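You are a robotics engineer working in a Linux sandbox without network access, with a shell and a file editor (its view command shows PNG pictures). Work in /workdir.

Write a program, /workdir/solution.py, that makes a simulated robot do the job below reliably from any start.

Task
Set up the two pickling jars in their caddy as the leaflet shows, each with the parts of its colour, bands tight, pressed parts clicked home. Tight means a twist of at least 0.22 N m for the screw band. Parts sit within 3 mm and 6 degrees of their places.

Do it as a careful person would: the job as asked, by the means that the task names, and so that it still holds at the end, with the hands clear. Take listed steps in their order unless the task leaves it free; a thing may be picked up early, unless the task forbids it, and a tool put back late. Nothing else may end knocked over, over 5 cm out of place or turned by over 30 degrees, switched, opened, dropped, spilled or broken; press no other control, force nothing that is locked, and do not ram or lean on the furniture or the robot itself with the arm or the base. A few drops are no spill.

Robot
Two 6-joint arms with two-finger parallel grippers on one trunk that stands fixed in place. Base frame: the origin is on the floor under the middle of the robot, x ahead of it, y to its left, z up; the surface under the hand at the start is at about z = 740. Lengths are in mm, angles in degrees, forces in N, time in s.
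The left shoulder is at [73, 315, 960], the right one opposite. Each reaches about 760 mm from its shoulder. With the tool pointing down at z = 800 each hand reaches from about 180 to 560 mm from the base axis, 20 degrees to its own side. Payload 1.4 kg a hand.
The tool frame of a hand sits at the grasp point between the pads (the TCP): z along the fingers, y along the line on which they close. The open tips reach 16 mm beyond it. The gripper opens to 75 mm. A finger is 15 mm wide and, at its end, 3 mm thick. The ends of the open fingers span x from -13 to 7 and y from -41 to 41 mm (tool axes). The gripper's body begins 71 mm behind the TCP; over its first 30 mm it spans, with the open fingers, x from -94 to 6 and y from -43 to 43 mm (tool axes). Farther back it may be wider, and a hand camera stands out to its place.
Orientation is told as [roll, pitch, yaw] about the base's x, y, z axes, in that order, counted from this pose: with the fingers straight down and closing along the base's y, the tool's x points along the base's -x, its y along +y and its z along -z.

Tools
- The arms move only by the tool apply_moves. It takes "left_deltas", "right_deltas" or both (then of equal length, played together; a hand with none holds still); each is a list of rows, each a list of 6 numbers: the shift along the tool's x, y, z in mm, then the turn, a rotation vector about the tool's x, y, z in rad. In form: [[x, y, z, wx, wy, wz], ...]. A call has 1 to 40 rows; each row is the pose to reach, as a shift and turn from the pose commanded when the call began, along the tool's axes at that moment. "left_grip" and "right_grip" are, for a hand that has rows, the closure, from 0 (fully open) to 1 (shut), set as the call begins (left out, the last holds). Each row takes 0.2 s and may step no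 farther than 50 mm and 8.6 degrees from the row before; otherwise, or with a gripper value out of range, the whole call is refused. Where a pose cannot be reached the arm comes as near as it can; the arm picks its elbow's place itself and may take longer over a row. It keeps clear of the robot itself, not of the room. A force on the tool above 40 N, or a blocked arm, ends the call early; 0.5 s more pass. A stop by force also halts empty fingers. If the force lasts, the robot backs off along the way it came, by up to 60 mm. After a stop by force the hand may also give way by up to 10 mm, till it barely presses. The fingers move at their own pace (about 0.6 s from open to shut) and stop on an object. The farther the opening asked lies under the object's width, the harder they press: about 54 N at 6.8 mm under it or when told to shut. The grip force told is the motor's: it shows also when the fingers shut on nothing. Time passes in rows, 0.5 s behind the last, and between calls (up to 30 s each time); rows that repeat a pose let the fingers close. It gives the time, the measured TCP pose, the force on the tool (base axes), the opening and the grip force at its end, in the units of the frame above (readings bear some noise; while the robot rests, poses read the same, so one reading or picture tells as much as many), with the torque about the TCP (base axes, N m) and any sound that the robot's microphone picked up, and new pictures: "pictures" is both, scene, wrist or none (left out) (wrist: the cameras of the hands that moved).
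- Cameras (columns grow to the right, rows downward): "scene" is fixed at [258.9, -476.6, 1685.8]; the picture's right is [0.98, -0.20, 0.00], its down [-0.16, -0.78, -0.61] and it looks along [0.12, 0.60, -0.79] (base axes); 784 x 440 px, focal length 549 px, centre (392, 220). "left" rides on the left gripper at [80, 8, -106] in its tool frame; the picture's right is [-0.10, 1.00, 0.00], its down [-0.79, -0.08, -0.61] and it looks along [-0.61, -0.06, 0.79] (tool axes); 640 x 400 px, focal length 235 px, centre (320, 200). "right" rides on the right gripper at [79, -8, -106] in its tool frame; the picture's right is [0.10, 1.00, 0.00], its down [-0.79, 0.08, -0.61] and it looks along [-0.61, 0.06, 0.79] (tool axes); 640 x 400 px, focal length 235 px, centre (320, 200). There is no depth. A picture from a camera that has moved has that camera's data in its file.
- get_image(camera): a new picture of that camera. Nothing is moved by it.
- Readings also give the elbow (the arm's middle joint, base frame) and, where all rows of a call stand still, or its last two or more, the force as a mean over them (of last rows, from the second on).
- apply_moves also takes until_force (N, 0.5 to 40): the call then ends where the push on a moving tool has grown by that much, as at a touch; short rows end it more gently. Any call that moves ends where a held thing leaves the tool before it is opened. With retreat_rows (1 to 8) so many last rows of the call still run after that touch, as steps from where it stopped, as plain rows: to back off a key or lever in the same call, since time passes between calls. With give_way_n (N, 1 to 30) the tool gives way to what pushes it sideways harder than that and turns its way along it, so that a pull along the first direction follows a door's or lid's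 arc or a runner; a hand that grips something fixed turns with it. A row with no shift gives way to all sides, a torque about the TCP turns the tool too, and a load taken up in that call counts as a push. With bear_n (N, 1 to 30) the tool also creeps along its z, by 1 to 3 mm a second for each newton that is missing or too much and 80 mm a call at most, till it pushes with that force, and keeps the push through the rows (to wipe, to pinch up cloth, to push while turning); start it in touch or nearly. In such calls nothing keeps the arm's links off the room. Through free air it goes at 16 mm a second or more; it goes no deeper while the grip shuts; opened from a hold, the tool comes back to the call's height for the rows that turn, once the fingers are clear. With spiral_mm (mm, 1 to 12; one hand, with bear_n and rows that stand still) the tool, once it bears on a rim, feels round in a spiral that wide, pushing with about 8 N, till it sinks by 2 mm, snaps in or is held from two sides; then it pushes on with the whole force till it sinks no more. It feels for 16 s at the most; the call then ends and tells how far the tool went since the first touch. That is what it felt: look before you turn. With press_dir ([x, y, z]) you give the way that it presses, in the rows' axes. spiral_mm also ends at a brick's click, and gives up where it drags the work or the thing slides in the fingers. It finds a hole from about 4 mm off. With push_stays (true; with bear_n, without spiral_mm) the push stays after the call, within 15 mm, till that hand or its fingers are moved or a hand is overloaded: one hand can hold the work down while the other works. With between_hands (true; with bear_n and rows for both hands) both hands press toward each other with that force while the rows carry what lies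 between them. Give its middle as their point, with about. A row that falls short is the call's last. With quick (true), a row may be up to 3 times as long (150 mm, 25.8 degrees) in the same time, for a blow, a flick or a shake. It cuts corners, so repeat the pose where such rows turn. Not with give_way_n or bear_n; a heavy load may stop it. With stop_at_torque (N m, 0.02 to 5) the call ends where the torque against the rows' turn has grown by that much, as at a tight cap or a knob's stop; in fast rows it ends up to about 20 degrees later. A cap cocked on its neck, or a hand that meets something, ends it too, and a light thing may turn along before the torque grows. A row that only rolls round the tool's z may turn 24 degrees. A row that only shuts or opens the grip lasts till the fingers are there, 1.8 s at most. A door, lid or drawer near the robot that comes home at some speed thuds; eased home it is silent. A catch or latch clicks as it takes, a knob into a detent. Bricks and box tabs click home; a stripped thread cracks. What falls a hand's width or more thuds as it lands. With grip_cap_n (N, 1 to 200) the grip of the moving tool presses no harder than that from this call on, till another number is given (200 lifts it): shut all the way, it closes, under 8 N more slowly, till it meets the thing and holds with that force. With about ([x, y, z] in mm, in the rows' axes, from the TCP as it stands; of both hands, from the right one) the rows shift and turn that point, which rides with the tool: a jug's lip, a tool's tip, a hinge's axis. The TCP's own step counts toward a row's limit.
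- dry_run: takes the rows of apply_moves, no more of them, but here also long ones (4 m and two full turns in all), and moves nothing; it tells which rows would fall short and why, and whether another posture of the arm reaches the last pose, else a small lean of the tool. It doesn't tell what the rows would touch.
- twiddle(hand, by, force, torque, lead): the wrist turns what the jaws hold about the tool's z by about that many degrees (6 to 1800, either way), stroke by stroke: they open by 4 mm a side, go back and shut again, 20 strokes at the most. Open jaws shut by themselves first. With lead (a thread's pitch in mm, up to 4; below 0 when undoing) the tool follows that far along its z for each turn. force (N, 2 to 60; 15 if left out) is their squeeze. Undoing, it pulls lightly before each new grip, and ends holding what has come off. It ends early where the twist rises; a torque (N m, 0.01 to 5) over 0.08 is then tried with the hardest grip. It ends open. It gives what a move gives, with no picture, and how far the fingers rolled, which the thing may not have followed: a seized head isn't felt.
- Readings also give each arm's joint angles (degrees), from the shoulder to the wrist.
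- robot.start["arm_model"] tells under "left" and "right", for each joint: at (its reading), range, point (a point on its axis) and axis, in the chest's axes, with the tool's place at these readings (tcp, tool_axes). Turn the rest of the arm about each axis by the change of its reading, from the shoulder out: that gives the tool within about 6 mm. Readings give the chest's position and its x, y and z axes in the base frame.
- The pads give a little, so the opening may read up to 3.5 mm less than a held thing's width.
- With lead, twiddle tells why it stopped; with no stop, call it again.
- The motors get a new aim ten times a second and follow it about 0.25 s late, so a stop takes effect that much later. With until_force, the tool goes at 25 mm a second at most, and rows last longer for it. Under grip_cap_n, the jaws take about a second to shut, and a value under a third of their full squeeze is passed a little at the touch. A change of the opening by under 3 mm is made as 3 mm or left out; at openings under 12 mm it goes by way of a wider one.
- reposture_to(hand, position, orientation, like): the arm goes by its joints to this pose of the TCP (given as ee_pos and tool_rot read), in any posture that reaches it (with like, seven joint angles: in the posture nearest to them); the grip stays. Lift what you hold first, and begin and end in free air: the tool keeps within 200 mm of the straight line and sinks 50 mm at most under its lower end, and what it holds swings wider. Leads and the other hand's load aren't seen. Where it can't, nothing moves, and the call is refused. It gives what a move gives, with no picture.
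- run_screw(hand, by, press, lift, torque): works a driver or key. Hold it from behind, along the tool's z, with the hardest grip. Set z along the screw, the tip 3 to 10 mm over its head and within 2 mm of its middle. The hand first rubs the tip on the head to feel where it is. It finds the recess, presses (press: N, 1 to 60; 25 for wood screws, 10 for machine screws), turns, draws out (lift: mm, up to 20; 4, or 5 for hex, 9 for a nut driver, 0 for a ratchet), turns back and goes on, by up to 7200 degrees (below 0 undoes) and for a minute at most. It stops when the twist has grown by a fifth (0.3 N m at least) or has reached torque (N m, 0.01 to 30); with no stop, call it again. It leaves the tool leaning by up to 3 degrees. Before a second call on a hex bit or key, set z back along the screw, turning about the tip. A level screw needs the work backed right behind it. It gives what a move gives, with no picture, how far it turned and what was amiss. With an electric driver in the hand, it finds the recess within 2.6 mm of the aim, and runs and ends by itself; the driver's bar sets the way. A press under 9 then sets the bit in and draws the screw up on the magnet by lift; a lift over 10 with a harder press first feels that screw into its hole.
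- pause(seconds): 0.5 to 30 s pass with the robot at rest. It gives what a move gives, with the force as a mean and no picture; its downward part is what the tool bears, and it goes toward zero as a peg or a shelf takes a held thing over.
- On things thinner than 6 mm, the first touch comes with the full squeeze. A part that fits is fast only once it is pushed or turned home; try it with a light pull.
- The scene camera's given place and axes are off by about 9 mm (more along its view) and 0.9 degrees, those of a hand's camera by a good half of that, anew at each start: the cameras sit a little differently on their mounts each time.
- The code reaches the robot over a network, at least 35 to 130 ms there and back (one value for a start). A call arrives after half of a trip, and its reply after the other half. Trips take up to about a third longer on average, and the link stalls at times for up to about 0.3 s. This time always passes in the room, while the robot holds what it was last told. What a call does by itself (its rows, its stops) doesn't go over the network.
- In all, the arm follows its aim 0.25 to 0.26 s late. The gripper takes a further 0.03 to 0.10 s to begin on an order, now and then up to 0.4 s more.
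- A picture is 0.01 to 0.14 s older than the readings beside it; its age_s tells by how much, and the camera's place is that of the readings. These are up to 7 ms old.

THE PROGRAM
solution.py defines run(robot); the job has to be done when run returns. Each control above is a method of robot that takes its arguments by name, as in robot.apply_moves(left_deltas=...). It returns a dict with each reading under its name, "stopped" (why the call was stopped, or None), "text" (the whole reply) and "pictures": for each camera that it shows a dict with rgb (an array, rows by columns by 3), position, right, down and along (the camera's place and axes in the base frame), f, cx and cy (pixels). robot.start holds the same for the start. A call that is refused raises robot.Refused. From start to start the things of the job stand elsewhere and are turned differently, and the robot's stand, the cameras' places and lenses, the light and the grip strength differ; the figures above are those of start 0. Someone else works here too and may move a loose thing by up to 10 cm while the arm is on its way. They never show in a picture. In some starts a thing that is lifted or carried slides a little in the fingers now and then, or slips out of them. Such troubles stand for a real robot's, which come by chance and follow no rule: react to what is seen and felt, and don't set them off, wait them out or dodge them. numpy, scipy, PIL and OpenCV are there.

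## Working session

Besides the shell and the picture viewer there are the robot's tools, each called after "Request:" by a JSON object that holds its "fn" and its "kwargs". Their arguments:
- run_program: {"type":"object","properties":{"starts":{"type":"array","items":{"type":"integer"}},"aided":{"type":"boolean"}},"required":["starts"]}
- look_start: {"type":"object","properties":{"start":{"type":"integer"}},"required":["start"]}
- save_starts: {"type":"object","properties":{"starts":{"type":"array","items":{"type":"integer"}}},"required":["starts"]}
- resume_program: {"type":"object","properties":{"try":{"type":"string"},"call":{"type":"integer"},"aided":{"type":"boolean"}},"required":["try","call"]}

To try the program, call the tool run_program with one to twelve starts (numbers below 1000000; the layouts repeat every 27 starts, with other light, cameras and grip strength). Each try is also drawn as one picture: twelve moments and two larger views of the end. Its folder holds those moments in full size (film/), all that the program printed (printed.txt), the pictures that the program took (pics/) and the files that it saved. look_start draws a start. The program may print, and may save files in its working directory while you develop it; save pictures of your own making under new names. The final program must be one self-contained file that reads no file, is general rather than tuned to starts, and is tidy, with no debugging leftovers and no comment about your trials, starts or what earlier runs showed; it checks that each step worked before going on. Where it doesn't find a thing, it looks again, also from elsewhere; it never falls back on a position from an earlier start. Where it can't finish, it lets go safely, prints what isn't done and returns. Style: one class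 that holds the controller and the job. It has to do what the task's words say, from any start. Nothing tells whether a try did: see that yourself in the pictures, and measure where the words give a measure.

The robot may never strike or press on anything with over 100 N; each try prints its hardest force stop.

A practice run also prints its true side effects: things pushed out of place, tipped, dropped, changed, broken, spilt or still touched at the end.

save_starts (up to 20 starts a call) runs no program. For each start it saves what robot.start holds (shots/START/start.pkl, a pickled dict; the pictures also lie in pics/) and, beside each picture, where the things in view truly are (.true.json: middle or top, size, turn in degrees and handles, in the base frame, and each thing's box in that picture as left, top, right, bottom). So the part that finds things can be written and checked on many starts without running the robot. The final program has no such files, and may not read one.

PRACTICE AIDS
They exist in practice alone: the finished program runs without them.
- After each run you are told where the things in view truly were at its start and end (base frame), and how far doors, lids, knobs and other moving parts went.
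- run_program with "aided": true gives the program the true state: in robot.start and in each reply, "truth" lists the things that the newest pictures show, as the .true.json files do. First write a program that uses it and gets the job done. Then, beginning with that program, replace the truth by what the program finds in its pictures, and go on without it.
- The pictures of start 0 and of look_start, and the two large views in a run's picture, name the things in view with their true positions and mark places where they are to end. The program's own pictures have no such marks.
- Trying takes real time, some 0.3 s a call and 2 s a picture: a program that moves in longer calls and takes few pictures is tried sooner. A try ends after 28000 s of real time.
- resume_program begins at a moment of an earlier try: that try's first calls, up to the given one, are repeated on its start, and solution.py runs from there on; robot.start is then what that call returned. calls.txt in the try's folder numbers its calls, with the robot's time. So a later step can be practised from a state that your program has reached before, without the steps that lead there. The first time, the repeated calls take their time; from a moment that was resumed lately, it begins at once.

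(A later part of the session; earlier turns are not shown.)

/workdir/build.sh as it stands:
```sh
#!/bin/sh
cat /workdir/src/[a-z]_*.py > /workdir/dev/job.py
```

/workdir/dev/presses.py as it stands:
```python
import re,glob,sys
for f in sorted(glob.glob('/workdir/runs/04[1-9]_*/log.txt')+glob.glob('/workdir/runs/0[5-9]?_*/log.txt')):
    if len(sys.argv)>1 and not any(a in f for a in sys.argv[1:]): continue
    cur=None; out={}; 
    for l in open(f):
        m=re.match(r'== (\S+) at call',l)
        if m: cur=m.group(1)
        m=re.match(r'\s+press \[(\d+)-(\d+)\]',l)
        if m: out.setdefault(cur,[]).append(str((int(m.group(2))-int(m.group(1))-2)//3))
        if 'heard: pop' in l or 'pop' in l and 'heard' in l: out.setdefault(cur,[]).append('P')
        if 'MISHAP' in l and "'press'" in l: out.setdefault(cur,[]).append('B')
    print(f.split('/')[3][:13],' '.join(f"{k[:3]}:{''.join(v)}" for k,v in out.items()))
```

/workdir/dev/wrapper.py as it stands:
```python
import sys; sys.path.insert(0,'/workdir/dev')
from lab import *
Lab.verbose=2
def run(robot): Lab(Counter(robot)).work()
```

Request:
{"fn": "resume_program", "kwargs": {"try": "043_start109", "call": 699}}

```text
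start 109: the program ran to its end; ended at 1398 s after 99 calls; force stops 0; side effects: none; picture: runs/047_start109/film.png
truly, at the start (base frame, mm): jar caddy middle [489.0, -55.0, 757.0], turned -91.0 degrees; cabbage jar middle [516.0, 129.0, 791.0], turned -62.0 degrees; pickle weight middle [460.0, 234.0, 754.0], turned -146.0 degrees; purple jar lid middle [489.0, 443.0, 749.0], turned 54.0 degrees; float bell middle [475.0, 293.0, 755.0], turned 176.0 degrees; carrot jar middle [610.0, 31.0, 791.0], turned -142.0 degrees; pickle weight middle [577.0, -259.0, 754.0], turned 134.0 degrees; orange jar lid middle [338.0, -234.0, 749.0], turned -21.0 degrees; float bell middle [459.0, -345.0, 755.0], turned -65.0 degrees; wooden tamper middle [332.0, -117.0, 803.0], turned -62.0 degrees; screw band middle [302.0, 265.0, 747.0], turned 84.0 degrees; purple grommet middle [358.0, 141.0, 748.0], turned 173.0 degrees; purple airlock middle [676.0, 209.0, 756.0], turned -32.0 degrees; purple dust cap middle [462.0, 352.0, 747.0], turned -103.0 degrees; screw band middle [345.0, -34.0, 747.0], turned 78.0 degrees; orange grommet middle [638.0, -360.0, 748.0], turned 116.0 degrees
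truly, at the end (base frame, mm): jar caddy middle [489.0, -55.0, 757.0], turned -91.0 degrees; cabbage jar middle [491.0, 13.0, 801.0], turned -93.0 degrees; pickle weight middle [491.0, 13.0, 837.0], turned -179.0 degrees; purple jar lid middle [491.0, 12.0, 856.0], turned -11.0 degrees; float bell middle [491.0, 12.0, 901.0], turned -104.0 degrees; carrot jar middle [487.0, -123.0, 801.0], turned -94.0 degrees; pickle weight middle [488.0, -123.0, 837.0], turned 161.0 degrees; orange jar lid middle [487.0, -123.0, 856.0], turned -10.0 degrees; float bell middle [459.0, -345.0, 755.0], turned -65.0 degrees; wooden tamper middle [332.0, -117.0, 803.0], turned -62.0 degrees; screw band middle [491.0, 13.0, 849.0], turned -89.0 degrees; purple grommet middle [491.0, 12.0, 866.0], turned 124.0 degrees; purple airlock middle [491.0, 12.0, 890.0], turned -118.0 degrees; purple dust cap middle [462.0, 352.0, 747.0], turned -103.0 degrees; screw band middle [487.0, -123.0, 849.0], turned -29.0 degrees; orange grommet middle [487.0, -123.0, 866.0], turned 139.0 degrees
True
```

```bash
cd /workdir/runs; ls -d 04[6-9]*; for r in 046* 047*; do grep -v -E "glide|settle|look" $r/log.txt | cut -c1-200; done; cat /tmp/reg2.txt
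```

```text
046_start104
047_start109
== p.cap at call 774 t 0 real 65509
 plan p.cap right cost 4.5 [529. -51. 929.] yaw 18 lean -30 -> seat [528. -51. 929.] yaw 33 lean -30 (0.1s)
  close_on [781-789] off [ 0.3 -0.4  1.1] tilt 0.5 F [0.5 0.2 0. ] Mz 0.0 w 37.8
   [804] stopped in row 12 (right hand): the arm was blocked; the commanded pose is now the measured one
MISHAP [804] p.cap: stopped in row 12 (right hand): the arm was blocked; the commanded pose is now the measured one ['g', 'press', 'send']
  leave [808-812]  F [-0.1 -1.4 -0.4] Mz 0.0 w 48.8
  recover [804-812]  F [-0.1 -1.4 -0.4] Mz 0.0 w 48.8
== p.cap at call 812 t 1240.9 real 65622
 plan p.cap right cost 5.1 [530. -52. 929.] yaw 48 lean -30 -> seat [529. -52. 929.] yaw 49 lean -30 (0.1s)
  close_on [818-823] off [ 1.  -0.6  0.3] tilt 0.5 F [1.2 0.8 0. ] Mz 0.02 w 38.2
  press [823-840] off [-0.6 -0.8 -1.1] tilt 0.4 F [ 1.1 -0.9  1.1] Mz -0.01 w 37.8
  leave [840-844]  F [-3.6 -2.1 -1.9] Mz 0.02 w 48.8
== p.cap at call 844 t 1287.1 real 65727
 plan p.cap right cost 5.0 [529. -53. 929.] yaw 49 lean -30 -> seat [529. -52. 929.] yaw 49 lean -30 (0.0s)
  close_on [849-857] off [ 0.2 -0.8  0.4] tilt 0.6 F [-1.3 -0.2 -0.3] Mz 0.01 w 37.8
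   [872] heard: snap
  press [857-874] off [ 0.5 -0.9 -0.1] tilt 1.2 F [0.3 0.6 0.3] Mz -0.02 w 37.8
  leave [874-878]  F [-2.2 -0.9 -1.2] Mz 0.02 w 48.8
== p.cap at call 878 t 1332.5 real 65828
 DONE p.cap [ 0.6 -0.   0.1] tilt 0.2 
== p.bell at call 699 t 0 real 66931
  inspect [476. 133. 740.]
  inspect [394. 234. 751.]
  inspect [394. 234. 751.]
  inspect [393. 234. 751.]
IDENTIFIED [709] p.bell [393. 235. 751.] tilt 90.0 yaw -20.0
 plan p.bell left cost 13.1 [411. 228. 760.] yaw -20 lean 15 -> RELAY [380.  40. 779.] yaw -32 lean -50 (9.7s)
  close_on [715-720]  F [-1.6  0.3  0.3] Mz 0.0 w 20.8
 plan p.bell left cost 9.9 held -> RELAY [381.  39. 779.] yaw -32 lean -49 (5.7s)
  bear [728-730] 1  F [ 0.3 -0.1 -0.6] Mz -0.01 w 20.8
  set_down [722-733]  F [ 0.2  0.7 -0.7] Mz -0.01 w 37.6
== p.bell at call 733 t 1293.5 real 66998
  inspect [380.  39. 740.]
  inspect [371.  45. 755.]
  inspect [371.  45. 755.]
  inspect [371.  44. 755.]
IDENTIFIED [743] p.bell [371.  44. 755.] tilt 0.0 yaw 129.0
 plan p.bell right cost 2.1 [368.  41. 781.] yaw 45 lean -25 -> seat [493.   6. 927.] yaw 41 lean -25 (0.1s)
  close_on [749-752]  F [-0.3  0.2  0.2] Mz 0.02 w 20.8
 plan p.bell right cost 2.0 held -> seat [493.   6. 928.] yaw 41 lean -25 (0.0s)
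  insert [754-792] off [ 0.8  0.4 18.5] tilt 0.3 F [1.9 0.5 0.9] Mz -0.02 w 20.8
  leave [792-798]  F [-2.7 -1.  -1.4] Mz -0.01 w 31.6
== p.bell at call 798 t 1398.1 real 67083
 DONE p.bell [ 0.5  0.2 -0. ] tilt 0.2 
039_start79 was [] now missing [] differs [] [753. -15.] 9s
039_start80 was [] now missing [] differs [] [ 772. -246.] 10s
039_start81 was [] now missing [] differs [] [638. 113.] 8s
039_start82 was [] now missing [] differs [] [702. -91.] 10s
039_start83 was [] now missing [] differs [] [682. 179.] 10s
039_start84 was [] now missing [] differs [] [ 769. -212.] 10s
039_start85 was [] now missing [] differs [] [685.   5.] 10s
039_start86 was [] now missing [] differs [] [648. -60.] 10s
039_start87 was [] now missing [] differs [] [ 714. -231.] 9s
039_start88 was [] now missing [] differs [] [ 654. -264.] 9s
039_start89 was [] now missing ['p.cap'] differs [] [708. 213.] 11s
039_start90 was [] now missing [] differs [] [ 661. -178.] 12s
041_start100 was [] now missing [] differs [] [ 668. -117.] 9s
041_start101 was [] now missing [] differs [] [712. -64.] 11s
041_start102 was [] now missing [] differs [] [657. -60.] 11s
041_start91 was ['p.jar'] now missing ['p.jar'] differs [] [617. 139.] 11s
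041_start92 was [] now missing [] differs [] [685.   2.] 11s
041_start93 was [] now missing ['o.airlock'] differs [] [ 595. -224.] 11s
041_start94 was [] now missing [] differs [] [732. -49.] 13s
041_start95 was [] now missing [] differs [] [667. 322.] 10s
041_start96 was [] now missing [] differs [] [ 683. -213.] 10s
041_start97 was [] now missing [] differs [] [ 651. -201.] 11s
041_start98 was [] now missing [] differs [] [650. -45.] 11s
041_start99 was [] now missing [] differs [] [ 719. -158.] 8s
```

```bash
cd /workdir; cat solution.py
```

```text
import sys; sys.path.insert(0,'/workdir/dev')
from lab import *
Lab.verbose=2
def run(robot):
    if robot.start['t']<1195:
        c=Lab.load('043_start104',774,robot); t=c.get('cap','purple'); c.persist('cap',lambda:c.advance(t),lambda:t.done,5)
    else:
        c=Lab.load('043_start109',699,robot); t=c.get('bell','purple'); c.persist('bell',lambda:c.advance(t),lambda:t.done,7)
    print(t.done)
```

```bash
cd /workdir; ./build.sh; cp dev/wrapper.py solution.py
```

```text
(no output)
```

Request:
{"fn": "run_program", "kwargs": {"starts": [113,114,115,116,117,145,119,120,121,122,123,124]}}

```text
start 113: the program ran to its end; ended at 1353 s after 852 calls; force stops 0; side effects: none; picture: runs/048_start113/film.png
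truly, at the start (base frame, mm): jar caddy middle [444.0, -77.0, 757.0], turned -95.0 degrees; cabbage jar middle [558.0, 114.0, 791.0], turned 3.0 degrees; pickle weight middle [296.0, 192.0, 754.0], turned 143.0 degrees; purple jar lid middle [414.0, 118.0, 749.0], turned 88.0 degrees; float bell middle [258.0, 339.0, 755.0], turned -44.0 degrees; carrot jar middle [311.0, -285.0, 791.0], turned -4.0 degrees; pickle weight middle [554.0, 30.0, 754.0], turned -107.0 degrees; orange jar lid middle [639.0, -397.0, 749.0], turned 123.0 degrees; float bell middle [388.0, -430.0, 755.0], turned -29.0 degrees; wooden tamper middle [290.0, -123.0, 803.0], turned -82.0 degrees; screw band middle [660.0, 235.0, 747.0], turned 97.0 degrees; purple grommet middle [256.0, 266.0, 748.0], turned -81.0 degrees; purple airlock middle [424.0, 231.0, 756.0], turned 75.0 degrees; purple dust cap middle [343.0, 285.0, 747.0], turned -61.0 degrees; screw band middle [443.0, -280.0, 747.0], turned -93.0 degrees; orange grommet middle [443.0, -347.0, 748.0], turned -46.0 degrees
truly, at the end (base frame, mm): jar caddy middle [444.0, -77.0, 757.0], turned -95.0 degrees; cabbage jar middle [450.0, -9.0, 801.0], turned -96.0 degrees; purple jar lid middle [449.0, -9.0, 856.0], turned 89.0 degrees; float bell middle [449.0, -9.0, 901.0], turned -169.0 degrees; carrot jar middle [438.0, -145.0, 801.0], turned -97.0 degrees; pickle weight middle [439.0, -145.0, 837.0], turned -114.0 degrees; orange jar lid middle [438.0, -145.0, 856.0], turned 161.0 degrees; float bell middle [438.0, -145.0, 901.0], turned 4.0 degrees; wooden tamper middle [443.0, -78.0, 802.0], turned -132.0 degrees; screw band middle [450.0, -9.0, 849.0], turned -31.0 degrees; purple grommet middle [449.0, -9.0, 866.0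], turned 165.0 degrees; purple airlock middle [449.0, -9.0, 890.0], turned 143.0 degrees; purple dust cap middle [449.0, -9.0, 916.0], turned -99.0 degrees; screw band middle [438.0, -145.0, 849.0], turned 166.0 degrees; orange grommet middle [438.0, -145.0, 866.0], turned -23.0 degrees; orange airlock middle [438.0, -145.0, 890.0], turned -163.0 degrees
Both jars are set up.

start 114: the program ran to its end; ended at 1368 s after 834 calls; force stops 0; side effects: none; picture: runs/048_start114/film.png
truly, at the start (base frame, mm): jar caddy middle [552.0, -206.0, 757.0], turned 118.0 degrees; cabbage jar middle [608.0, 4.0, 791.0], turned 102.0 degrees; pickle weight middle [446.0, -27.0, 754.0], turned -85.0 degrees; purple jar lid middle [371.0, 17.0, 749.0], turned 172.0 degrees; float bell middle [329.0, 98.0, 755.0], turned -151.0 degrees; carrot jar middle [468.0, -406.0, 791.0], turned 73.0 degrees; pickle weight middle [371.0, -126.0, 754.0], turned 157.0 degrees; orange jar lid middle [375.0, -502.0, 749.0], turned 160.0 degrees; float bell middle [290.0, -360.0, 755.0], turned 150.0 degrees; wooden tamper middle [355.0, -199.0, 803.0], turned -90.0 degrees; screw band middle [650.0, 99.0, 747.0], turned -8.0 degrees; purple grommet middle [362.0, 195.0, 748.0], turned 53.0 degrees; purple airlock middle [456.0, 115.0, 756.0], turned 161.0 degrees; purple dust cap middle [526.0, 206.0, 747.0], turned 111.0 degrees; screw band middle [360.0, -333.0, 747.0], turned -169.0 degrees; orange grommet middle [344.0, -408.0, 748.0], turned 100.0 degrees
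truly, at the end (base frame, mm): jar caddy middle [552.0, -206.0, 757.0], turned 118.0 degrees; cabbage jar middle [583.0, -266.0, 801.0], turned 116.0 degrees; pickle weight middle [521.0, -145.0, 837.0], turned -104.0 degrees; purple jar lid middle [583.0, -266.0, 856.0], turned 121.0 degrees; float bell middle [520.0, -146.0, 901.0], turned 161.0 degrees; carrot jar middle [520.0, -146.0, 801.0], turned 116.0 degrees; pickle weight middle [584.0, -268.0, 837.0], turned 92.0 degrees; orange jar lid middle [520.0, -146.0, 856.0], turned -144.0 degrees; float bell middle [582.0, -267.0, 901.0], turned -139.0 degrees; wooden tamper middle [553.0, -207.0, 802.0], turned -77.0 degrees; screw band middle [520.0, -146.0, 849.0], turned -135.0 degrees; purple grommet middle [583.0, -266.0, 866.0], turned -10.0 degrees; purple airlock middle [583.0, -266.0, 890.0], turned 176.0 degrees; purple dust cap middle [583.0, -266.0, 916.0], turned 45.0 degrees; screw band middle [583.0, -266.0, 849.0], turned 108.0 degrees; orange grommet middle [520.0, -146.0, 866.0], turned 140.0 degrees
Both jars are set up.

start 115: the program ran to its end; ended at 2055 s after 1319 calls; force stops 0; side effects: none; picture: runs/048_start115/film.png
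truly, at the start (base frame, mm): jar caddy middle [435.0, -173.0, 757.0], turned 92.0 degrees; cabbage jar middle [572.0, 184.0, 791.0], turned -51.0 degrees; pickle weight middle [582.0, -59.0, 754.0], turned -40.0 degrees; purple jar lid middle [673.0, 79.0, 749.0], turned -39.0 degrees; float bell middle [315.0, 113.0, 755.0], turned -176.0 degrees; carrot jar middle [570.0, -408.0, 791.0], turned -179.0 degrees; pickle weight middle [386.0, 7.0, 754.0], turned -12.0 degrees; orange jar lid middle [419.0, -374.0, 749.0], turned -178.0 degrees; float bell middle [504.0, -368.0, 755.0], turned -173.0 degrees; wooden tamper middle [320.0, -331.0, 803.0], turned -67.0 degrees; screw band middle [271.0, -208.0, 747.0], turned -110.0 degrees; purple grommet middle [516.0, 28.0, 748.0], turned 13.0 degrees; purple airlock middle [573.0, -306.0, 756.0], turned -162.0 degrees; purple dust cap middle [315.0, -86.0, 747.0], turned -144.0 degrees; screw band middle [437.0, -590.0, 747.0], turned -130.0 degrees; orange grommet middle [260.0, -346.0, 748.0], turned 75.0 degrees
truly, at the end (base frame, mm): jar caddy middle [435.0, -173.0, 757.0], turned 92.0 degrees; cabbage jar middle [438.0, -242.0, 801.0], turned 92.0 degrees; pickle weight middle [437.0, -241.0, 837.0], turned 8.0 degrees; purple jar lid middle [438.0, -241.0, 856.0], turned -67.0 degrees; float bell middle [431.0, -105.0, 901.0], turned 157.0 degrees; carrot jar middle [432.0, -105.0, 801.0], turned 91.0 degrees; pickle weight middle [431.0, -105.0, 837.0], turned -26.0 degrees; orange jar lid middle [432.0, -105.0, 856.0], turned -161.0 degrees; float bell middle [437.0, -241.0, 901.0], turned -143.0 degrees; wooden tamper middle [435.0, -174.0, 802.0], turned -35.0 degrees; screw band middle [432.0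, -105.0, 849.0], turned -172.0 degrees; purple grommet middle [438.0, -241.0, 866.0], turned 7.0 degrees; purple airlock middle [438.0, -241.0, 890.0], turned 130.0 degrees; purple dust cap middle [438.0, -241.0, 916.0], turned 170.0 degrees; screw band middle [438.0, -242.0, 849.0], turned -175.0 degrees; orange grommet middle [432.0, -105.0, 866.0], turned -125.0 degrees
purple weight: things stand otherwise than planned
purple weight: things stand otherwise than planned
purple airlock: stopped in row 12 (left hand): the arm was blocked; the commanded pose is now the measured one
purple airlock: stopped in row 13 (left hand): the arm was blocked; the commanded pose is now the measured one
orange airlock: stopped in row 18 (right hand): the arm was blocked; the commanded pose is now the measured one
Both jars are set up.

start 116: the program ran to its end; ended at 1333 s after 823 calls; force stops 0; side effects: none; picture: runs/048_start116/film.png
truly, at the start (base frame, mm): jar caddy middle [497.0, 253.0, 757.0], turned -89.0 degrees; cabbage jar middle [399.0, 551.0, 791.0], turned -13.0 degrees; pickle weight middle [327.0, 55.0, 754.0], turned -13.0 degrees; purple jar lid middle [395.0, 294.0, 749.0], turned -99.0 degrees; float bell middle [422.0, 432.0, 755.0], turned -59.0 degrees; carrot jar middle [624.0, 220.0, 791.0], turned -15.0 degrees; pickle weight middle [399.0, -37.0, 754.0], turned -51.0 degrees; orange jar lid middle [345.0, -144.0, 749.0], turned 103.0 degrees; float bell middle [631.0, 105.0, 755.0], turned 127.0 degrees; wooden tamper middle [336.0, 209.0, 803.0], turned -67.0 degrees; screw band middle [673.0, 569.0, 747.0], turned -65.0 degrees; purple grommet middle [378.0, 444.0, 748.0], turned -72.0 degrees; purple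 airlock middle [509.0, 438.0, 756.0], turned 77.0 degrees; purple dust cap middle [362.0, 646.0, 747.0], turned 134.0 degrees; screw band middle [451.0, 46.0, 747.0], turned -144.0 degrees; orange grommet middle [683.0, -55.0, 748.0], turned -75.0 degrees
truly, at the end (base frame, mm): jar caddy middle [496.0, 252.0, 757.0], turned -89.0 degrees; cabbage jar middle [495.0, 320.0, 801.0], turned -91.0 degrees; pickle weight middle [495.0, 320.0, 837.0], turned 31.0 degrees; purple jar lid middle [495.0, 320.0, 856.0], turned -115.0 degrees; float bell middle [495.0, 320.0, 901.0], turned -79.0 degrees; carrot jar middle [497.0, 184.0, 801.0], turned -91.0 degrees; pickle weight middle [497.0, 185.0, 837.0], turned -24.0 degrees; orange jar lid middle [497.0, 184.0, 856.0], turned 143.0 degrees; float bell middle [496.0, 185.0, 901.0], turned 120.0 degrees; wooden tamper middle [496.0, 253.0, 802.0], turned -51.0 degrees; screw band middle [495.0, 320.0, 849.0], turned 168.0 degrees; purple grommet middle [495.0, 320.0, 866.0], turned -62.0 degrees; purple airlock middle [495.0, 320.0, 890.0], turned -144.0 degrees; purple dust cap middle [495.0, 320.0, 916.0], turned 98.0 degrees; screw band middle [497.0, 184.0, 849.0], turned 120.0 degrees; orange grommet middle [496.0, 184.0, 865.0], turned -54.0 degrees
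orange grommet: stopped in row 12 (right hand): the arm was blocked (hand on something outside); the commanded pose is now the measured one
Both jars are set up.

start 117: the program ran to its end; ended at 1244 s after 788 calls; force stops 0; side effects: none; picture: runs/048_start117/film.png
truly, at the start (base frame, mm): jar caddy middle [448.0, -148.0, 757.0], turned -95.0 degrees; cabbage jar middle [281.0, 238.0, 791.0], turned 115.0 degrees; pickle weight middle [637.0, 107.0, 754.0], turned 143.0 degrees; purple jar lid middle [509.0, 53.0, 749.0], turned -136.0 degrees; float bell middle [603.0, -26.0, 755.0], turned -93.0 degrees; carrot jar middle [531.0, -344.0, 791.0], turned -109.0 degrees; pickle weight middle [350.0, -484.0, 754.0], turned 133.0 degrees; orange jar lid middle [584.0, -480.0, 749.0], turned 66.0 degrees; float bell middle [424.0, -504.0, 755.0], turned -56.0 degrees; wooden tamper middle [299.0, -268.0, 803.0], turned -119.0 degrees; screw band middle [385.0, 151.0, 747.0], turned -133.0 degrees; purple grommet middle [376.0, 29.0, 748.0], turned 11.0 degrees; purple airlock middle [566.0, -207.0, 756.0], turned 23.0 degrees; purple dust cap middle [305.0, -100.0, 747.0], turned 25.0 degrees; screw band middle [317.0, -619.0, 747.0], turned 140.0 degrees; orange grommet middle [598.0, -335.0, 748.0], turned 112.0 degrees
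truly, at the end (base frame, mm): jar caddy middle [448.0, -148.0, 757.0], turned -95.0 degrees; cabbage jar middle [454.0, -81.0, 801.0], turned -97.0 degrees; pickle weight middle [456.0, -80.0, 837.0], turned 122.0 degrees; purple jar lid middle [454.0, -80.0, 856.0], turned -144.0 degrees; float bell middle [454.0, -80.0, 901.0], turned -129.0 degrees; carrot jar middle [442.0, -215.0, 801.0], turned -95.0 degrees; pickle weight middle [442.0, -216.0, 837.0], turned 173.0 degrees; orange jar lid middle [441.0, -215.0, 856.0], turned 87.0 degrees; float bell middle [440.0, -214.0, 901.0], turned -18.0 degrees; wooden tamper middle [449.0, -148.0, 802.0], turned -170.0 degrees; screw band middle [454.0, -81.0, 849.0], turned 111.0 degrees; purple grommet middle [454.0, -80.0, 866.0], turned 1.0 degrees; purple airlock middle [454.0, -80.0, 890.0], turned 157.0 degrees; purple dust cap middle [454.0, -80.0, 916.0], turned 2.0 degrees; screw band middle [442.0, -215.0, 849.0], turned 100.0 degrees; orange grommet middle [441.0, -215.0, 866.0], turned 121.0 degrees
Both jars are set up.

start 145: the program ran to its end; ended at 564 s after 234 calls; force stops 0; side effects: none; picture: runs/048_start145/film.png
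truly, at the start (base frame, mm): jar caddy middle [367.0, 165.0, 757.0], turned 84.0 degrees; cabbage jar middle [229.0, 442.0, 791.0], turned -147.0 degrees; pickle weight middle [191.0, 309.0, 754.0], turned 48.0 degrees; purple jar lid middle [351.0, 398.0, 749.0], turned -153.0 degrees; float bell middle [505.0, 359.0, 755.0], turned 67.0 degrees; carrot jar middle [335.0, -317.0, 791.0], turned -144.0 degrees; pickle weight middle [322.0, -98.0, 754.0], turned 99.0 degrees; orange jar lid middle [254.0, -225.0, 749.0], turned 95.0 degrees; float bell middle [233.0, 113.0, 755.0], turned 49.0 degrees; wooden tamper middle [250.0, 204.0, 803.0], turned -87.0 degrees; screw band middle [561.0, 478.0, 747.0], turned -68.0 degrees; purple grommet middle [254.0, 260.0, 748.0], turned 164.0 degrees; purple airlock middle [404.0, 590.0, 756.0], turned -113.0 degrees; purple dust cap middle [353.0, 508.0, 747.0], turned -161.0 degrees; screw band middle [522.0, 50.0, 747.0], turned 129.0 degrees; orange grommet middle [229.0, -125.0, 748.0], turned 91.0 degrees
truly, at the end (base frame, mm): jar caddy middle [367.0, 165.0, 757.0], turned 84.0 degrees; cabbage jar middle [360.0, 98.0, 801.0], turned 84.0 degrees; pickle weight middle [191.0, 309.0, 754.0], turned 48.0 degrees; purple jar lid middle [351.0, 398.0, 749.0], turned -153.0 degrees; float bell middle [505.0, 359.0, 755.0], turned 67.0 degrees; carrot jar middle [374.0, 231.0, 801.0], turned 84.0 degrees; pickle weight middle [359.0, 97.0, 837.0], turned 107.0 degrees; orange jar lid middle [254.0, -225.0, 749.0], turned 95.0 degrees; float bell middle [233.0, 113.0, 755.0], turned 49.0 degrees; wooden tamper middle [250.0, 204.0, 803.0], turned -87.0 degrees; screw band middle [561.0, 478.0, 747.0], turned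 -68.0 degrees; purple grommet middle [254.0, 260.0, 748.0], turned 164.0 degrees; purple airlock middle [404.0, 590.0, 756.0], turned -113.0 degrees; purple dust cap middle [353.0, 508.0, 747.0], turned -161.0 degrees; screw band middle [522.0, 50.0, 747.0], turned 129.0 degrees; orange grommet middle [229.0, -125.0, 748.0], turned 91.0 degrees
orange weight: it is out of reach
orange weight: it is out of reach
Not done: orange weight, purple lid, orange lid, purple band, orange band, purple grommet, orange grommet, purple airlock, orange airlock, orange bell, purple bell, purple cap, orange cap, tamper

start 119: the program ran to its end; ended at 1400 s after 839 calls; force stops 0; side effects: none; picture: runs/048_start119/film.png
truly, at the start (base frame, mm): jar caddy middle [499.0, -99.0, 757.0], turned -89.0 degrees; cabbage jar middle [496.0, 341.0, 791.0], turned 179.0 degrees; pickle weight middle [291.0, -181.0, 754.0], turned -5.0 degrees; purple jar lid middle [376.0, 220.0, 749.0], turned -32.0 degrees; float bell middle [480.0, 164.0, 755.0], turned 55.0 degrees; carrot jar middle [507.0, -309.0, 791.0], turned 163.0 degrees; pickle weight middle [442.0, -478.0, 754.0], turned 87.0 degrees; orange jar lid middle [413.0, -273.0, 749.0], turned 28.0 degrees; float bell middle [610.0, -68.0, 755.0], turned 70.0 degrees; wooden tamper middle [394.0, -108.0, 803.0], turned -80.0 degrees; screw band middle [360.0, 31.0, 747.0], turned -71.0 degrees; purple grommet middle [358.0, 143.0, 748.0], turned -100.0 degrees; purple airlock middle [565.0, 87.0, 756.0], turned -107.0 degrees; purple dust cap middle [498.0, 77.0, 747.0], turned 155.0 degrees; screw band middle [369.0, -378.0, 747.0], turned 85.0 degrees; orange grommet middle [615.0, -335.0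, 748.0], turned -142.0 degrees
truly, at the end (base frame, mm): jar caddy middle [498.0, -99.0, 757.0], turned -89.0 degrees; cabbage jar middle [498.0, -31.0, 801.0], turned -92.0 degrees; pickle weight middle [497.0, -30.0, 837.0], turned -20.0 degrees; purple jar lid middle [497.0, -31.0, 856.0], turned -45.0 degrees; float bell middle [497.0, -33.0, 901.0], turned 43.0 degrees; carrot jar middle [499.0, -166.0, 801.0], turned -89.0 degrees; pickle weight middle [499.0, -167.0, 837.0], turned 132.0 degrees; orange jar lid middle [499.0, -166.0, 856.0], turned 45.0 degrees; float bell middle [498.0, -165.0, 901.0], turned 71.0 degrees; wooden tamper middle [498.0, -100.0, 802.0], turned -109.0 degrees; screw band middle [498.0, -31.0, 849.0], turned 178.0 degrees; purple grommet middle [497.0, -31.0, 866.0], turned -129.0 degrees; purple airlock middle [497.0, -31.0, 890.0], turned 139.0 degrees; purple dust cap middle [497.0, -31.0, 916.0], turned 143.0 degrees; screw band middle [499.0, -166.0, 849.0], turned 22.0 degrees; orange grommet middle [499.0, -166.0, 866.0], turned -125.0 degrees
purple lid: things stand otherwise than planned
Both jars are set up.

start 120: the program ran to its end; ended at 1590 s after 964 calls; force stops 0; side effects: none; picture: runs/048_start120/film.png
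truly, at the start (base frame, mm): jar caddy middle [425.0, -129.0, 757.0], turned -91.0 degrees; cabbage jar middle [503.0, 47.0, 791.0], turned -6.0 degrees; pickle weight middle [214.0, -240.0, 754.0], turned -33.0 degrees; purple jar lid middle [420.0, 74.0, 749.0], turned -142.0 degrees; float bell middle [526.0, -22.0, 755.0], turned -12.0 degrees; carrot jar middle [514.0, -306.0, 791.0], turned 103.0 degrees; pickle weight middle [207.0, -368.0, 754.0], turned 167.0 degrees; orange jar lid middle [313.0, -380.0, 749.0], turned 54.0 degrees; float bell middle [515.0, -542.0, 755.0], turned -21.0 degrees; wooden tamper middle [238.0, -154.0, 803.0], turned -91.0 degrees; screw band middle [327.0, 139.0, 747.0], turned -32.0 degrees; purple grommet middle [318.0, -87.0, 748.0], turned -130.0 degrees; purple airlock middle [426.0, 260.0, 756.0], turned 75.0 degrees; purple dust cap middle [260.0, -72.0, 747.0], turned 171.0 degrees; screw band middle [373.0, -519.0, 747.0], turned -91.0 degrees; orange grommet middle [378.0, -309.0, 748.0], turned 18.0 degrees
truly, at the end (base frame, mm): jar caddy middle [424.0, -129.0, 757.0], turned -91.0 degrees; cabbage jar middle [426.0, -61.0, 801.0], turned -93.0 degrees; pickle weight middle [426.0, -62.0, 837.0], turned -91.0 degrees; purple jar lid middle [426.0, -62.0, 856.0], turned -160.0 degrees; float bell middle [426.0, -62.0, 901.0], turned -44.0 degrees; carrot jar middle [423.0, -198.0, 801.0], turned -92.0 degrees; pickle weight middle [421.0, -198.0, 837.0], turned -85.0 degrees; orange jar lid middle [423.0, -198.0, 856.0], turned 128.0 degrees; float bell middle [422.0, -198.0, 901.0], turned 21.0 degrees; wooden tamper middle [424.0, -129.0, 802.0], turned -166.0 degrees; screw band middle [426.0, -61.0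, 849.0], turned -126.0 degrees; purple grommet middle [426.0, -62.0, 866.0], turned -176.0 degrees; purple airlock middle [426.0, -62.0, 890.0], turned 132.0 degrees; purple dust cap middle [426.0, -62.0, 916.0], turned 94.0 degrees; screw band middle [423.0, -198.0, 849.0], turned -142.0 degrees; orange grommet middle [423.0, -198.0, 866.0], turned 35.0 degrees
orange airlock: stopped in row 6 (left hand): the held thing left the tool; the commanded pose is now the measured one
orange cap: stopped in row 10 (right hand): the held thing left the tool; the commanded pose is now the measured one
Both jars are set up.

start 121: the program ran to its end; ended at 1439 s after 879 calls; force stops 0; side effects: none; picture: runs/048_start121/film.png
truly, at the start (base frame, mm): jar caddy middle [513.0, -92.0, 757.0], turned -99.0 degrees; cabbage jar middle [500.0, 143.0, 791.0], turned -162.0 degrees; pickle weight middle [332.0, -57.0, 754.0], turned 8.0 degrees; purple jar lid middle [383.0, 378.0, 749.0], turned 95.0 degrees; float bell middle [379.0, 100.0, 755.0], turned -144.0 degrees; carrot jar middle [366.0, -224.0, 791.0], turned 46.0 degrees; pickle weight middle [374.0, 6.0, 754.0], turned 0.0 degrees; orange jar lid middle [418.0, -324.0, 749.0], turned -114.0 degrees; float bell middle [631.0, -377.0, 755.0], turned 99.0 degrees; wooden tamper middle [349.0, -126.0, 803.0], turned -115.0 degrees; screw band middle [335.0, 205.0, 747.0], turned 165.0 degrees; purple grommet middle [606.0, 159.0, 748.0], turned -23.0 degrees; purple airlock middle [580.0, 343.0, 756.0], turned -175.0 degrees; purple dust cap middle [408.0, 300.0, 747.0], turned 18.0 degrees; screw band middle [667.0, -97.0, 747.0], turned 14.0 degrees; orange grommet middle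 [665.0, -257.0, 748.0], turned 47.0 degrees
truly, at the end (base frame, mm): jar caddy middle [513.0, -93.0, 757.0], turned -99.0 degrees; cabbage jar middle [523.0, -24.0, 801.0], turned -99.0 degrees; pickle weight middle [504.0, -159.0, 837.0], turned 11.0 degrees; purple jar lid middle [523.0, -25.0, 856.0], turned 40.0 degrees; float bell middle [523.0, -25.0, 901.0], turned -165.0 degrees; carrot jar middle [503.0, -160.0, 801.0], turned -101.0 degrees; pickle weight middle [523.0, -24.0, 837.0], turned -24.0 degrees; orange jar lid middle [503.0, -159.0, 856.0], turned -95.0 degrees; float bell middle [503.0, -158.0, 901.0], turned 135.0 degrees; wooden tamper middle [513.0, -93.0, 802.0], turned -154.0 degrees; screw band middle [523.0, -24.0, 849.0], turned 48.0 degrees; purple grommet middle [523.0, -25.0, 866.0], turned -59.0 degrees; purple airlock middle [523.0, -25.0, 890.0], turned 117.0 degrees; purple dust cap middle [523.0, -25.0, 916.0], turned -18.0 degrees; screw band middle [503.0, -160.0, 849.0], turned -101.0 degrees; orange grommet middle [503.0, -159.0, 866.0], turned 69.0 degrees
purple grommet: stopped in row 8 (left hand): the arm was blocked (hand on something outside); the commanded pose is now the measured one
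orange grommet: it doesn't go home
orange grommet: it doesn't go home
Both jars are set up.

start 122: the program ran to its end; ended at 1217 s after 798 calls; force stops 0; side effects: none; picture: runs/048_start122/film.png
truly, at the start (base frame, mm): jar caddy middle [502.0, 201.0, 757.0], turned -88.0 degrees; cabbage jar middle [320.0, 579.0, 791.0], turned 154.0 degrees; pickle weight middle [613.0, 176.0, 754.0], turned -84.0 degrees; purple jar lid middle [434.0, 610.0, 749.0], turned 7.0 degrees; float bell middle [630.0, 303.0, 755.0], turned -64.0 degrees; carrot jar middle [672.0, -48.0, 791.0], turned -132.0 degrees; pickle weight middle [460.0, -83.0, 754.0], turned 56.0 degrees; orange jar lid middle [380.0, 124.0, 749.0], turned -106.0 degrees; float bell middle [416.0, 1.0, 755.0], turned -41.0 degrees; wooden tamper middle [395.0, 220.0, 803.0], turned -68.0 degrees; screw band middle [500.0, 422.0, 747.0], turned -17.0 degrees; purple grommet middle [318.0, 366.0, 748.0], turned -152.0 degrees; purple airlock middle [413.0, 426.0, 756.0], turned 160.0 degrees; purple dust cap middle [572.0, 481.0, 747.0], turned -179.0 degrees; screw band middle [641.0, -149.0, 747.0], turned 180.0 degrees; orange grommet middle [379.0, 57.0, 748.0], turned -79.0 degrees
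truly, at the end (base frame, mm): jar caddy middle [501.0, 201.0, 757.0], turned -88.0 degrees; cabbage jar middle [499.0, 269.0, 801.0], turned -91.0 degrees; pickle weight middle [498.0, 269.0, 837.0], turned -70.0 degrees; purple jar lid middle [498.0, 269.0, 856.0], turned -35.0 degrees; float bell middle [499.0, 268.0, 901.0], turned -51.0 degrees; carrot jar middle [502.0, 132.0, 801.0], turned -89.0 degrees; pickle weight middle [502.0, 132.0, 837.0], turned 73.0 degrees; orange jar lid middle [504.0, 133.0, 856.0], turned -91.0 degrees; float bell middle [503.0, 132.0, 901.0], turned -10.0 degrees; wooden tamper middle [500.0, 200.0, 802.0], turned -52.0 degrees; screw band middle [499.0, 269.0, 849.0], turned -128.0 degrees; purple grommet middle [498.0, 269.0, 866.0], turned 176.0 degrees; purple airlock middle [498.0, 269.0, 890.0], turned 167.0 degrees; purple dust cap middle [498.0, 269.0, 916.0], turned 101.0 degrees; screw band middle [502.0, 132.0, 849.0], turned 146.0 degrees; orange grommet middle [504.0, 133.0, 866.0], turned -47.0 degrees
Both jars are set up.

start 123: the program ran to its end; ended at 1641 s after 1047 calls; force stops 0; side effects: none; picture: runs/048_start123/film.png
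truly, at the start (base frame, mm): jar caddy middle [552.0, -143.0, 757.0], turned -104.0 degrees; cabbage jar middle [396.0, 277.0, 791.0], turned -96.0 degrees; pickle weight middle [353.0, -289.0, 754.0], turned 39.0 degrees; purple jar lid middle [562.0, 56.0, 749.0], turned -36.0 degrees; float bell middle [326.0, -80.0, 755.0], turned 52.0 degrees; carrot jar middle [501.0, -540.0, 791.0], turned -1.0 degrees; pickle weight middle [466.0, -342.0, 754.0], turned 157.0 degrees; orange jar lid middle [317.0, -455.0, 749.0], turned -52.0 degrees; float bell middle [605.0, -315.0, 755.0], turned 87.0 degrees; wooden tamper middle [313.0, -147.0, 803.0], turned -90.0 degrees; screw band middle [732.0, 113.0, 747.0], turned 141.0 degrees; purple grommet middle [426.0, -120.0, 748.0], turned -30.0 degrees; purple airlock middle [372.0, 194.0, 756.0], turned -137.0 degrees; purple dust cap middle [611.0, 221.0, 747.0], turned 71.0 degrees; screw band middle [431.0, -459.0, 747.0], turned 168.0 degrees; orange grommet middle [602.0, -507.0, 748.0], turned -97.0 degrees
truly, at the end (base frame, mm): jar caddy middle [551.0, -142.0, 757.0], turned -103.0 degrees; cabbage jar middle [567.0, -76.0, 801.0], turned -105.0 degrees; pickle weight middle [566.0, -76.0, 837.0], turned 54.0 degrees; purple jar lid middle [566.0, -76.0, 856.0], turned -52.0 degrees; float bell middle [568.0, -75.0, 901.0], turned 109.0 degrees; carrot jar middle [534.0, -208.0, 801.0], turned -104.0 degrees; pickle weight middle [534.0, -206.0, 837.0], turned 173.0 degrees; orange jar lid middle [534.0, -208.0, 856.0], turned -7.0 degrees; float bell middle [535.0, -208.0, 901.0], turned 105.0 degrees; wooden tamper middle [550.0, -143.0, 802.0], turned -133.0 degrees; screw band middle [567.0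, -76.0, 849.0], turned 38.0 degrees; purple grommet middle [566.0, -76.0, 866.0], turned -37.0 degrees; purple airlock middle [566.0, -76.0, 890.0], turned 153.0 degrees; purple dust cap middle [566.0, -76.0, 916.0], turned 26.0 degrees; screw band middle [534.0, -208.0, 849.0], turned 79.0 degrees; orange grommet middle [534.0, -208.0, 866.0], turned -51.0 degrees
orange band: things stand otherwise than planned
Both jars are set up.

start 124: the program ran to its end; ended at 1508 s after 995 calls; force stops 0; side effects: none; picture: runs/048_start124/film.png
truly, at the start (base frame, mm): jar caddy middle [463.0, -242.0, 757.0], turned -83.0 degrees; cabbage jar middle [496.0, -53.0, 791.0], turned -91.0 degrees; pickle weight middle [252.0, -27.0, 754.0], turned -113.0 degrees; purple jar lid middle [275.0, 95.0, 749.0], turned 150.0 degrees; float bell middle [522.0, 218.0, 755.0], turned -118.0 degrees; carrot jar middle [351.0, -547.0, 791.0], turned -61.0 degrees; pickle weight middle [420.0, -68.0, 754.0], turned 11.0 degrees; orange jar lid middle [280.0, -362.0, 749.0], turned 71.0 degrees; float bell middle [375.0, -455.0, 755.0], turned 153.0 degrees; wooden tamper middle [345.0, -200.0, 803.0], turned -81.0 degrees; screw band middle [289.0, 211.0, 747.0], turned 45.0 degrees; purple grommet middle [488.0, 79.0, 748.0], turned -10.0 degrees; purple airlock middle [411.0, 221.0, 756.0], turned 91.0 degrees; purple dust cap middle [416.0, 317.0, 747.0], turned -108.0 degrees; screw band middle [592.0, -509.0, 747.0], turned 81.0 degrees; orange grommet middle [251.0, -102.0, 748.0], turned -93.0 degrees
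truly, at the end (base frame, mm): jar caddy middle [463.0, -242.0, 757.0], turned -83.0 degrees; cabbage jar middle [455.0, -175.0, 801.0], turned -85.0 degrees; pickle weight middle [455.0, -175.0, 837.0], turned -168.0 degrees; purple jar lid middle [454.0, -175.0, 856.0], turned 109.0 degrees; float bell middle [455.0, -176.0, 901.0], turned 176.0 degrees; carrot jar middle [472.0, -310.0, 801.0], turned -84.0 degrees; pickle weight middle [471.0, -309.0, 837.0], turned -13.0 degrees; orange jar lid middle [471.0, -309.0, 856.0], turned 135.0 degrees; float bell middle [469.0, -309.0, 901.0], turned -172.0 degrees; wooden tamper middle [463.0, -242.0, 802.0], turned -89.0 degrees; screw band middle [455.0, -175.0, 849.0], turned -89.0 degrees; purple grommet middle [454.0, -175.0, 866.0], turned -47.0 degrees; purple airlock middle [454.0, -175.0, 890.0], turned 108.0 degrees; purple dust cap middle [454.0, -175.0, 916.0], turned -179.0 degrees; screw band middle [472.0, -310.0, 849.0], turned -6.0 degrees; orange grommet middle [471.0, -309.0, 866.0], turned -151.0 degrees
orange jar: stopped in row 5 (right hand): the held thing left the tool; the commanded pose is now the measured one
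purple cap: stopped in row 16 (left hand): the held thing left the tool; the commanded pose is now the measured one
Both jars are set up.
```

```bash
cd /workdir/dev; python presses.py 048_
```

```text
048_start113 p.g:53 o.g:2 p.a:2 o.a:3 p.c:2 o.c:2
048_start114 p.g:1 o.g:3 p.a:3 o.a:3 p.c:2 o.c:2
048_start115 p.g:P55P55P555555P53 o.g:1 p.a:PBPPB o.a:B3 p.c:3 o.c:3
048_start116 o.g:B2 p.g:2 o.a:3 p.a:3 o.c:2 p.c:1
048_start117 p.g:3 o.g:2 p.a:3 o.a:4 p.c:2 o.c:3
048_start119 o.g:1 p.g:2 o.a:3 p.a:2 o.c:2 p.c:2
048_start120 p.g:53 o.g:52 p.a:2 o.a:2 p.c:3 o.c:P2
048_start121 p.g:B3 o.g:553 p.a:2 o.a:3 p.c:2 o.c:2
048_start122 o.g:1 p.g:1 o.a:3 p.a:2 o.c:2 p.c:2
048_start123 p.g:1 o.g:P5552 p.a:2 o.a:2 p.c:2 o.c:2
048_start124 o.g:PPP51 p.g:2 o.a:3 p.a:2 o.c:2 p.c:2
048_start145 
```

```bash
cd /workdir; ./build.sh; cp dev/job.py solution.py; cp -r src src_v6; grep -v -E "glide|settle" runs/048_start145/log.txt | cut -c1-220 | tail -40; head -1 runs/048_start145/log.txt | cut -c1-600
```

```text
  inspect [217. 227. 740.]
   look 186:
  inspect [417. 227. 740.]
   look 188:
  inspect [617. 227. 740.]
   look 190:
  inspect [217.   7. 740.]
   look 193:
  inspect [417.   7. 740.]
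   look 195:
  inspect [617.   7. 740.]
   look 197:
  inspect [ 217. -213.  740.]
   look 199: o.lid(153,0.99,0.89)
  inspect [ 417. -213.  740.]
   look 201: FOUND o.weight [772. -74. 740.]
 plan o.weight left cost inf [764. -73. 768.] yaw 0 lean -60 -> seat [371. 241. 852.] yaw -51 lean -60 (0.1s)
MISHAP [201] o.weight: it is out of reach ['g', 'drag']
== p.weight at call 201 t 514.1 real 69953
 plan p.weight right cost 0.0 [321. -98. 772.] yaw 45 lean -20 -> seat [359.  97. 856.] yaw 53 lean -20 (0.1s)
   look 204: p.weight(135,0.96,0.74)
   look 206: p.weight(148,0.96,0.76) o.weight!(56,0.48,0.30)
  close_on [206-210]  F [-0.1 -0.1  1.9] Mz 0.0 w 12.8
   look 212: p.weight(148,0.81,0.76)
 plan p.weight right cost 0.0 held -> seat [359.  97. 854.] yaw 53 lean -20 (0.0s)
   look 214: p.weight(148,0.81,0.78) off [-1.2 -2.2 48.6] tilt 0.8
   look 220: p.jar(206,0.84,0.71) p.weight(148,0.81,0.77) off [-0.4  0.1 30.4] tilt 0.1
  bear [222-224] 3 off [-2.2  1.2 11. ] tilt 0.3 F [-0.2  0.2  0.2] Mz 0.03 w 12.8
   look 227: p.jar(236,0.71,0.69) p.weight(148,0.81,0.82) off [ 1.  -0.5  2.7] tilt 0.7
   look 229: p.jar(237,0.69,0.70) p.weight(148,0.80,0.80) off [-0.2  0.3  2.1] tilt 0.4
  insert [212-229] off [-0.2  0.3  2.1] tilt 0.4 F [-0.7  0.1  0.6] Mz 0.0 w 12.8
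   look 233: p.jar(228,0.72,0.69) p.weight(136,1.00,0.78)
  leave [229-233]  F [-1.6 -1.1 -0.2] Mz -0.01 w 23.8
== p.weight at call 233 t 556.4 real 69989
 DONE p.weight [-0.5  0.3  0.7] tilt 0.5 
== o.weight at call 233 t 556.4 real 69989
 plan o.weight left cost inf [764. -71. 768.] yaw 0 lean -60 -> seat [371. 241. 852.] yaw -52 lean -60 (0.1s)
MISHAP [233] o.weight: it is out of reach ['g', 'drag']
== end at call 234 t 564.4 real 69993
cpu 117.661039311
  inspect [784. -76. 740.]
```

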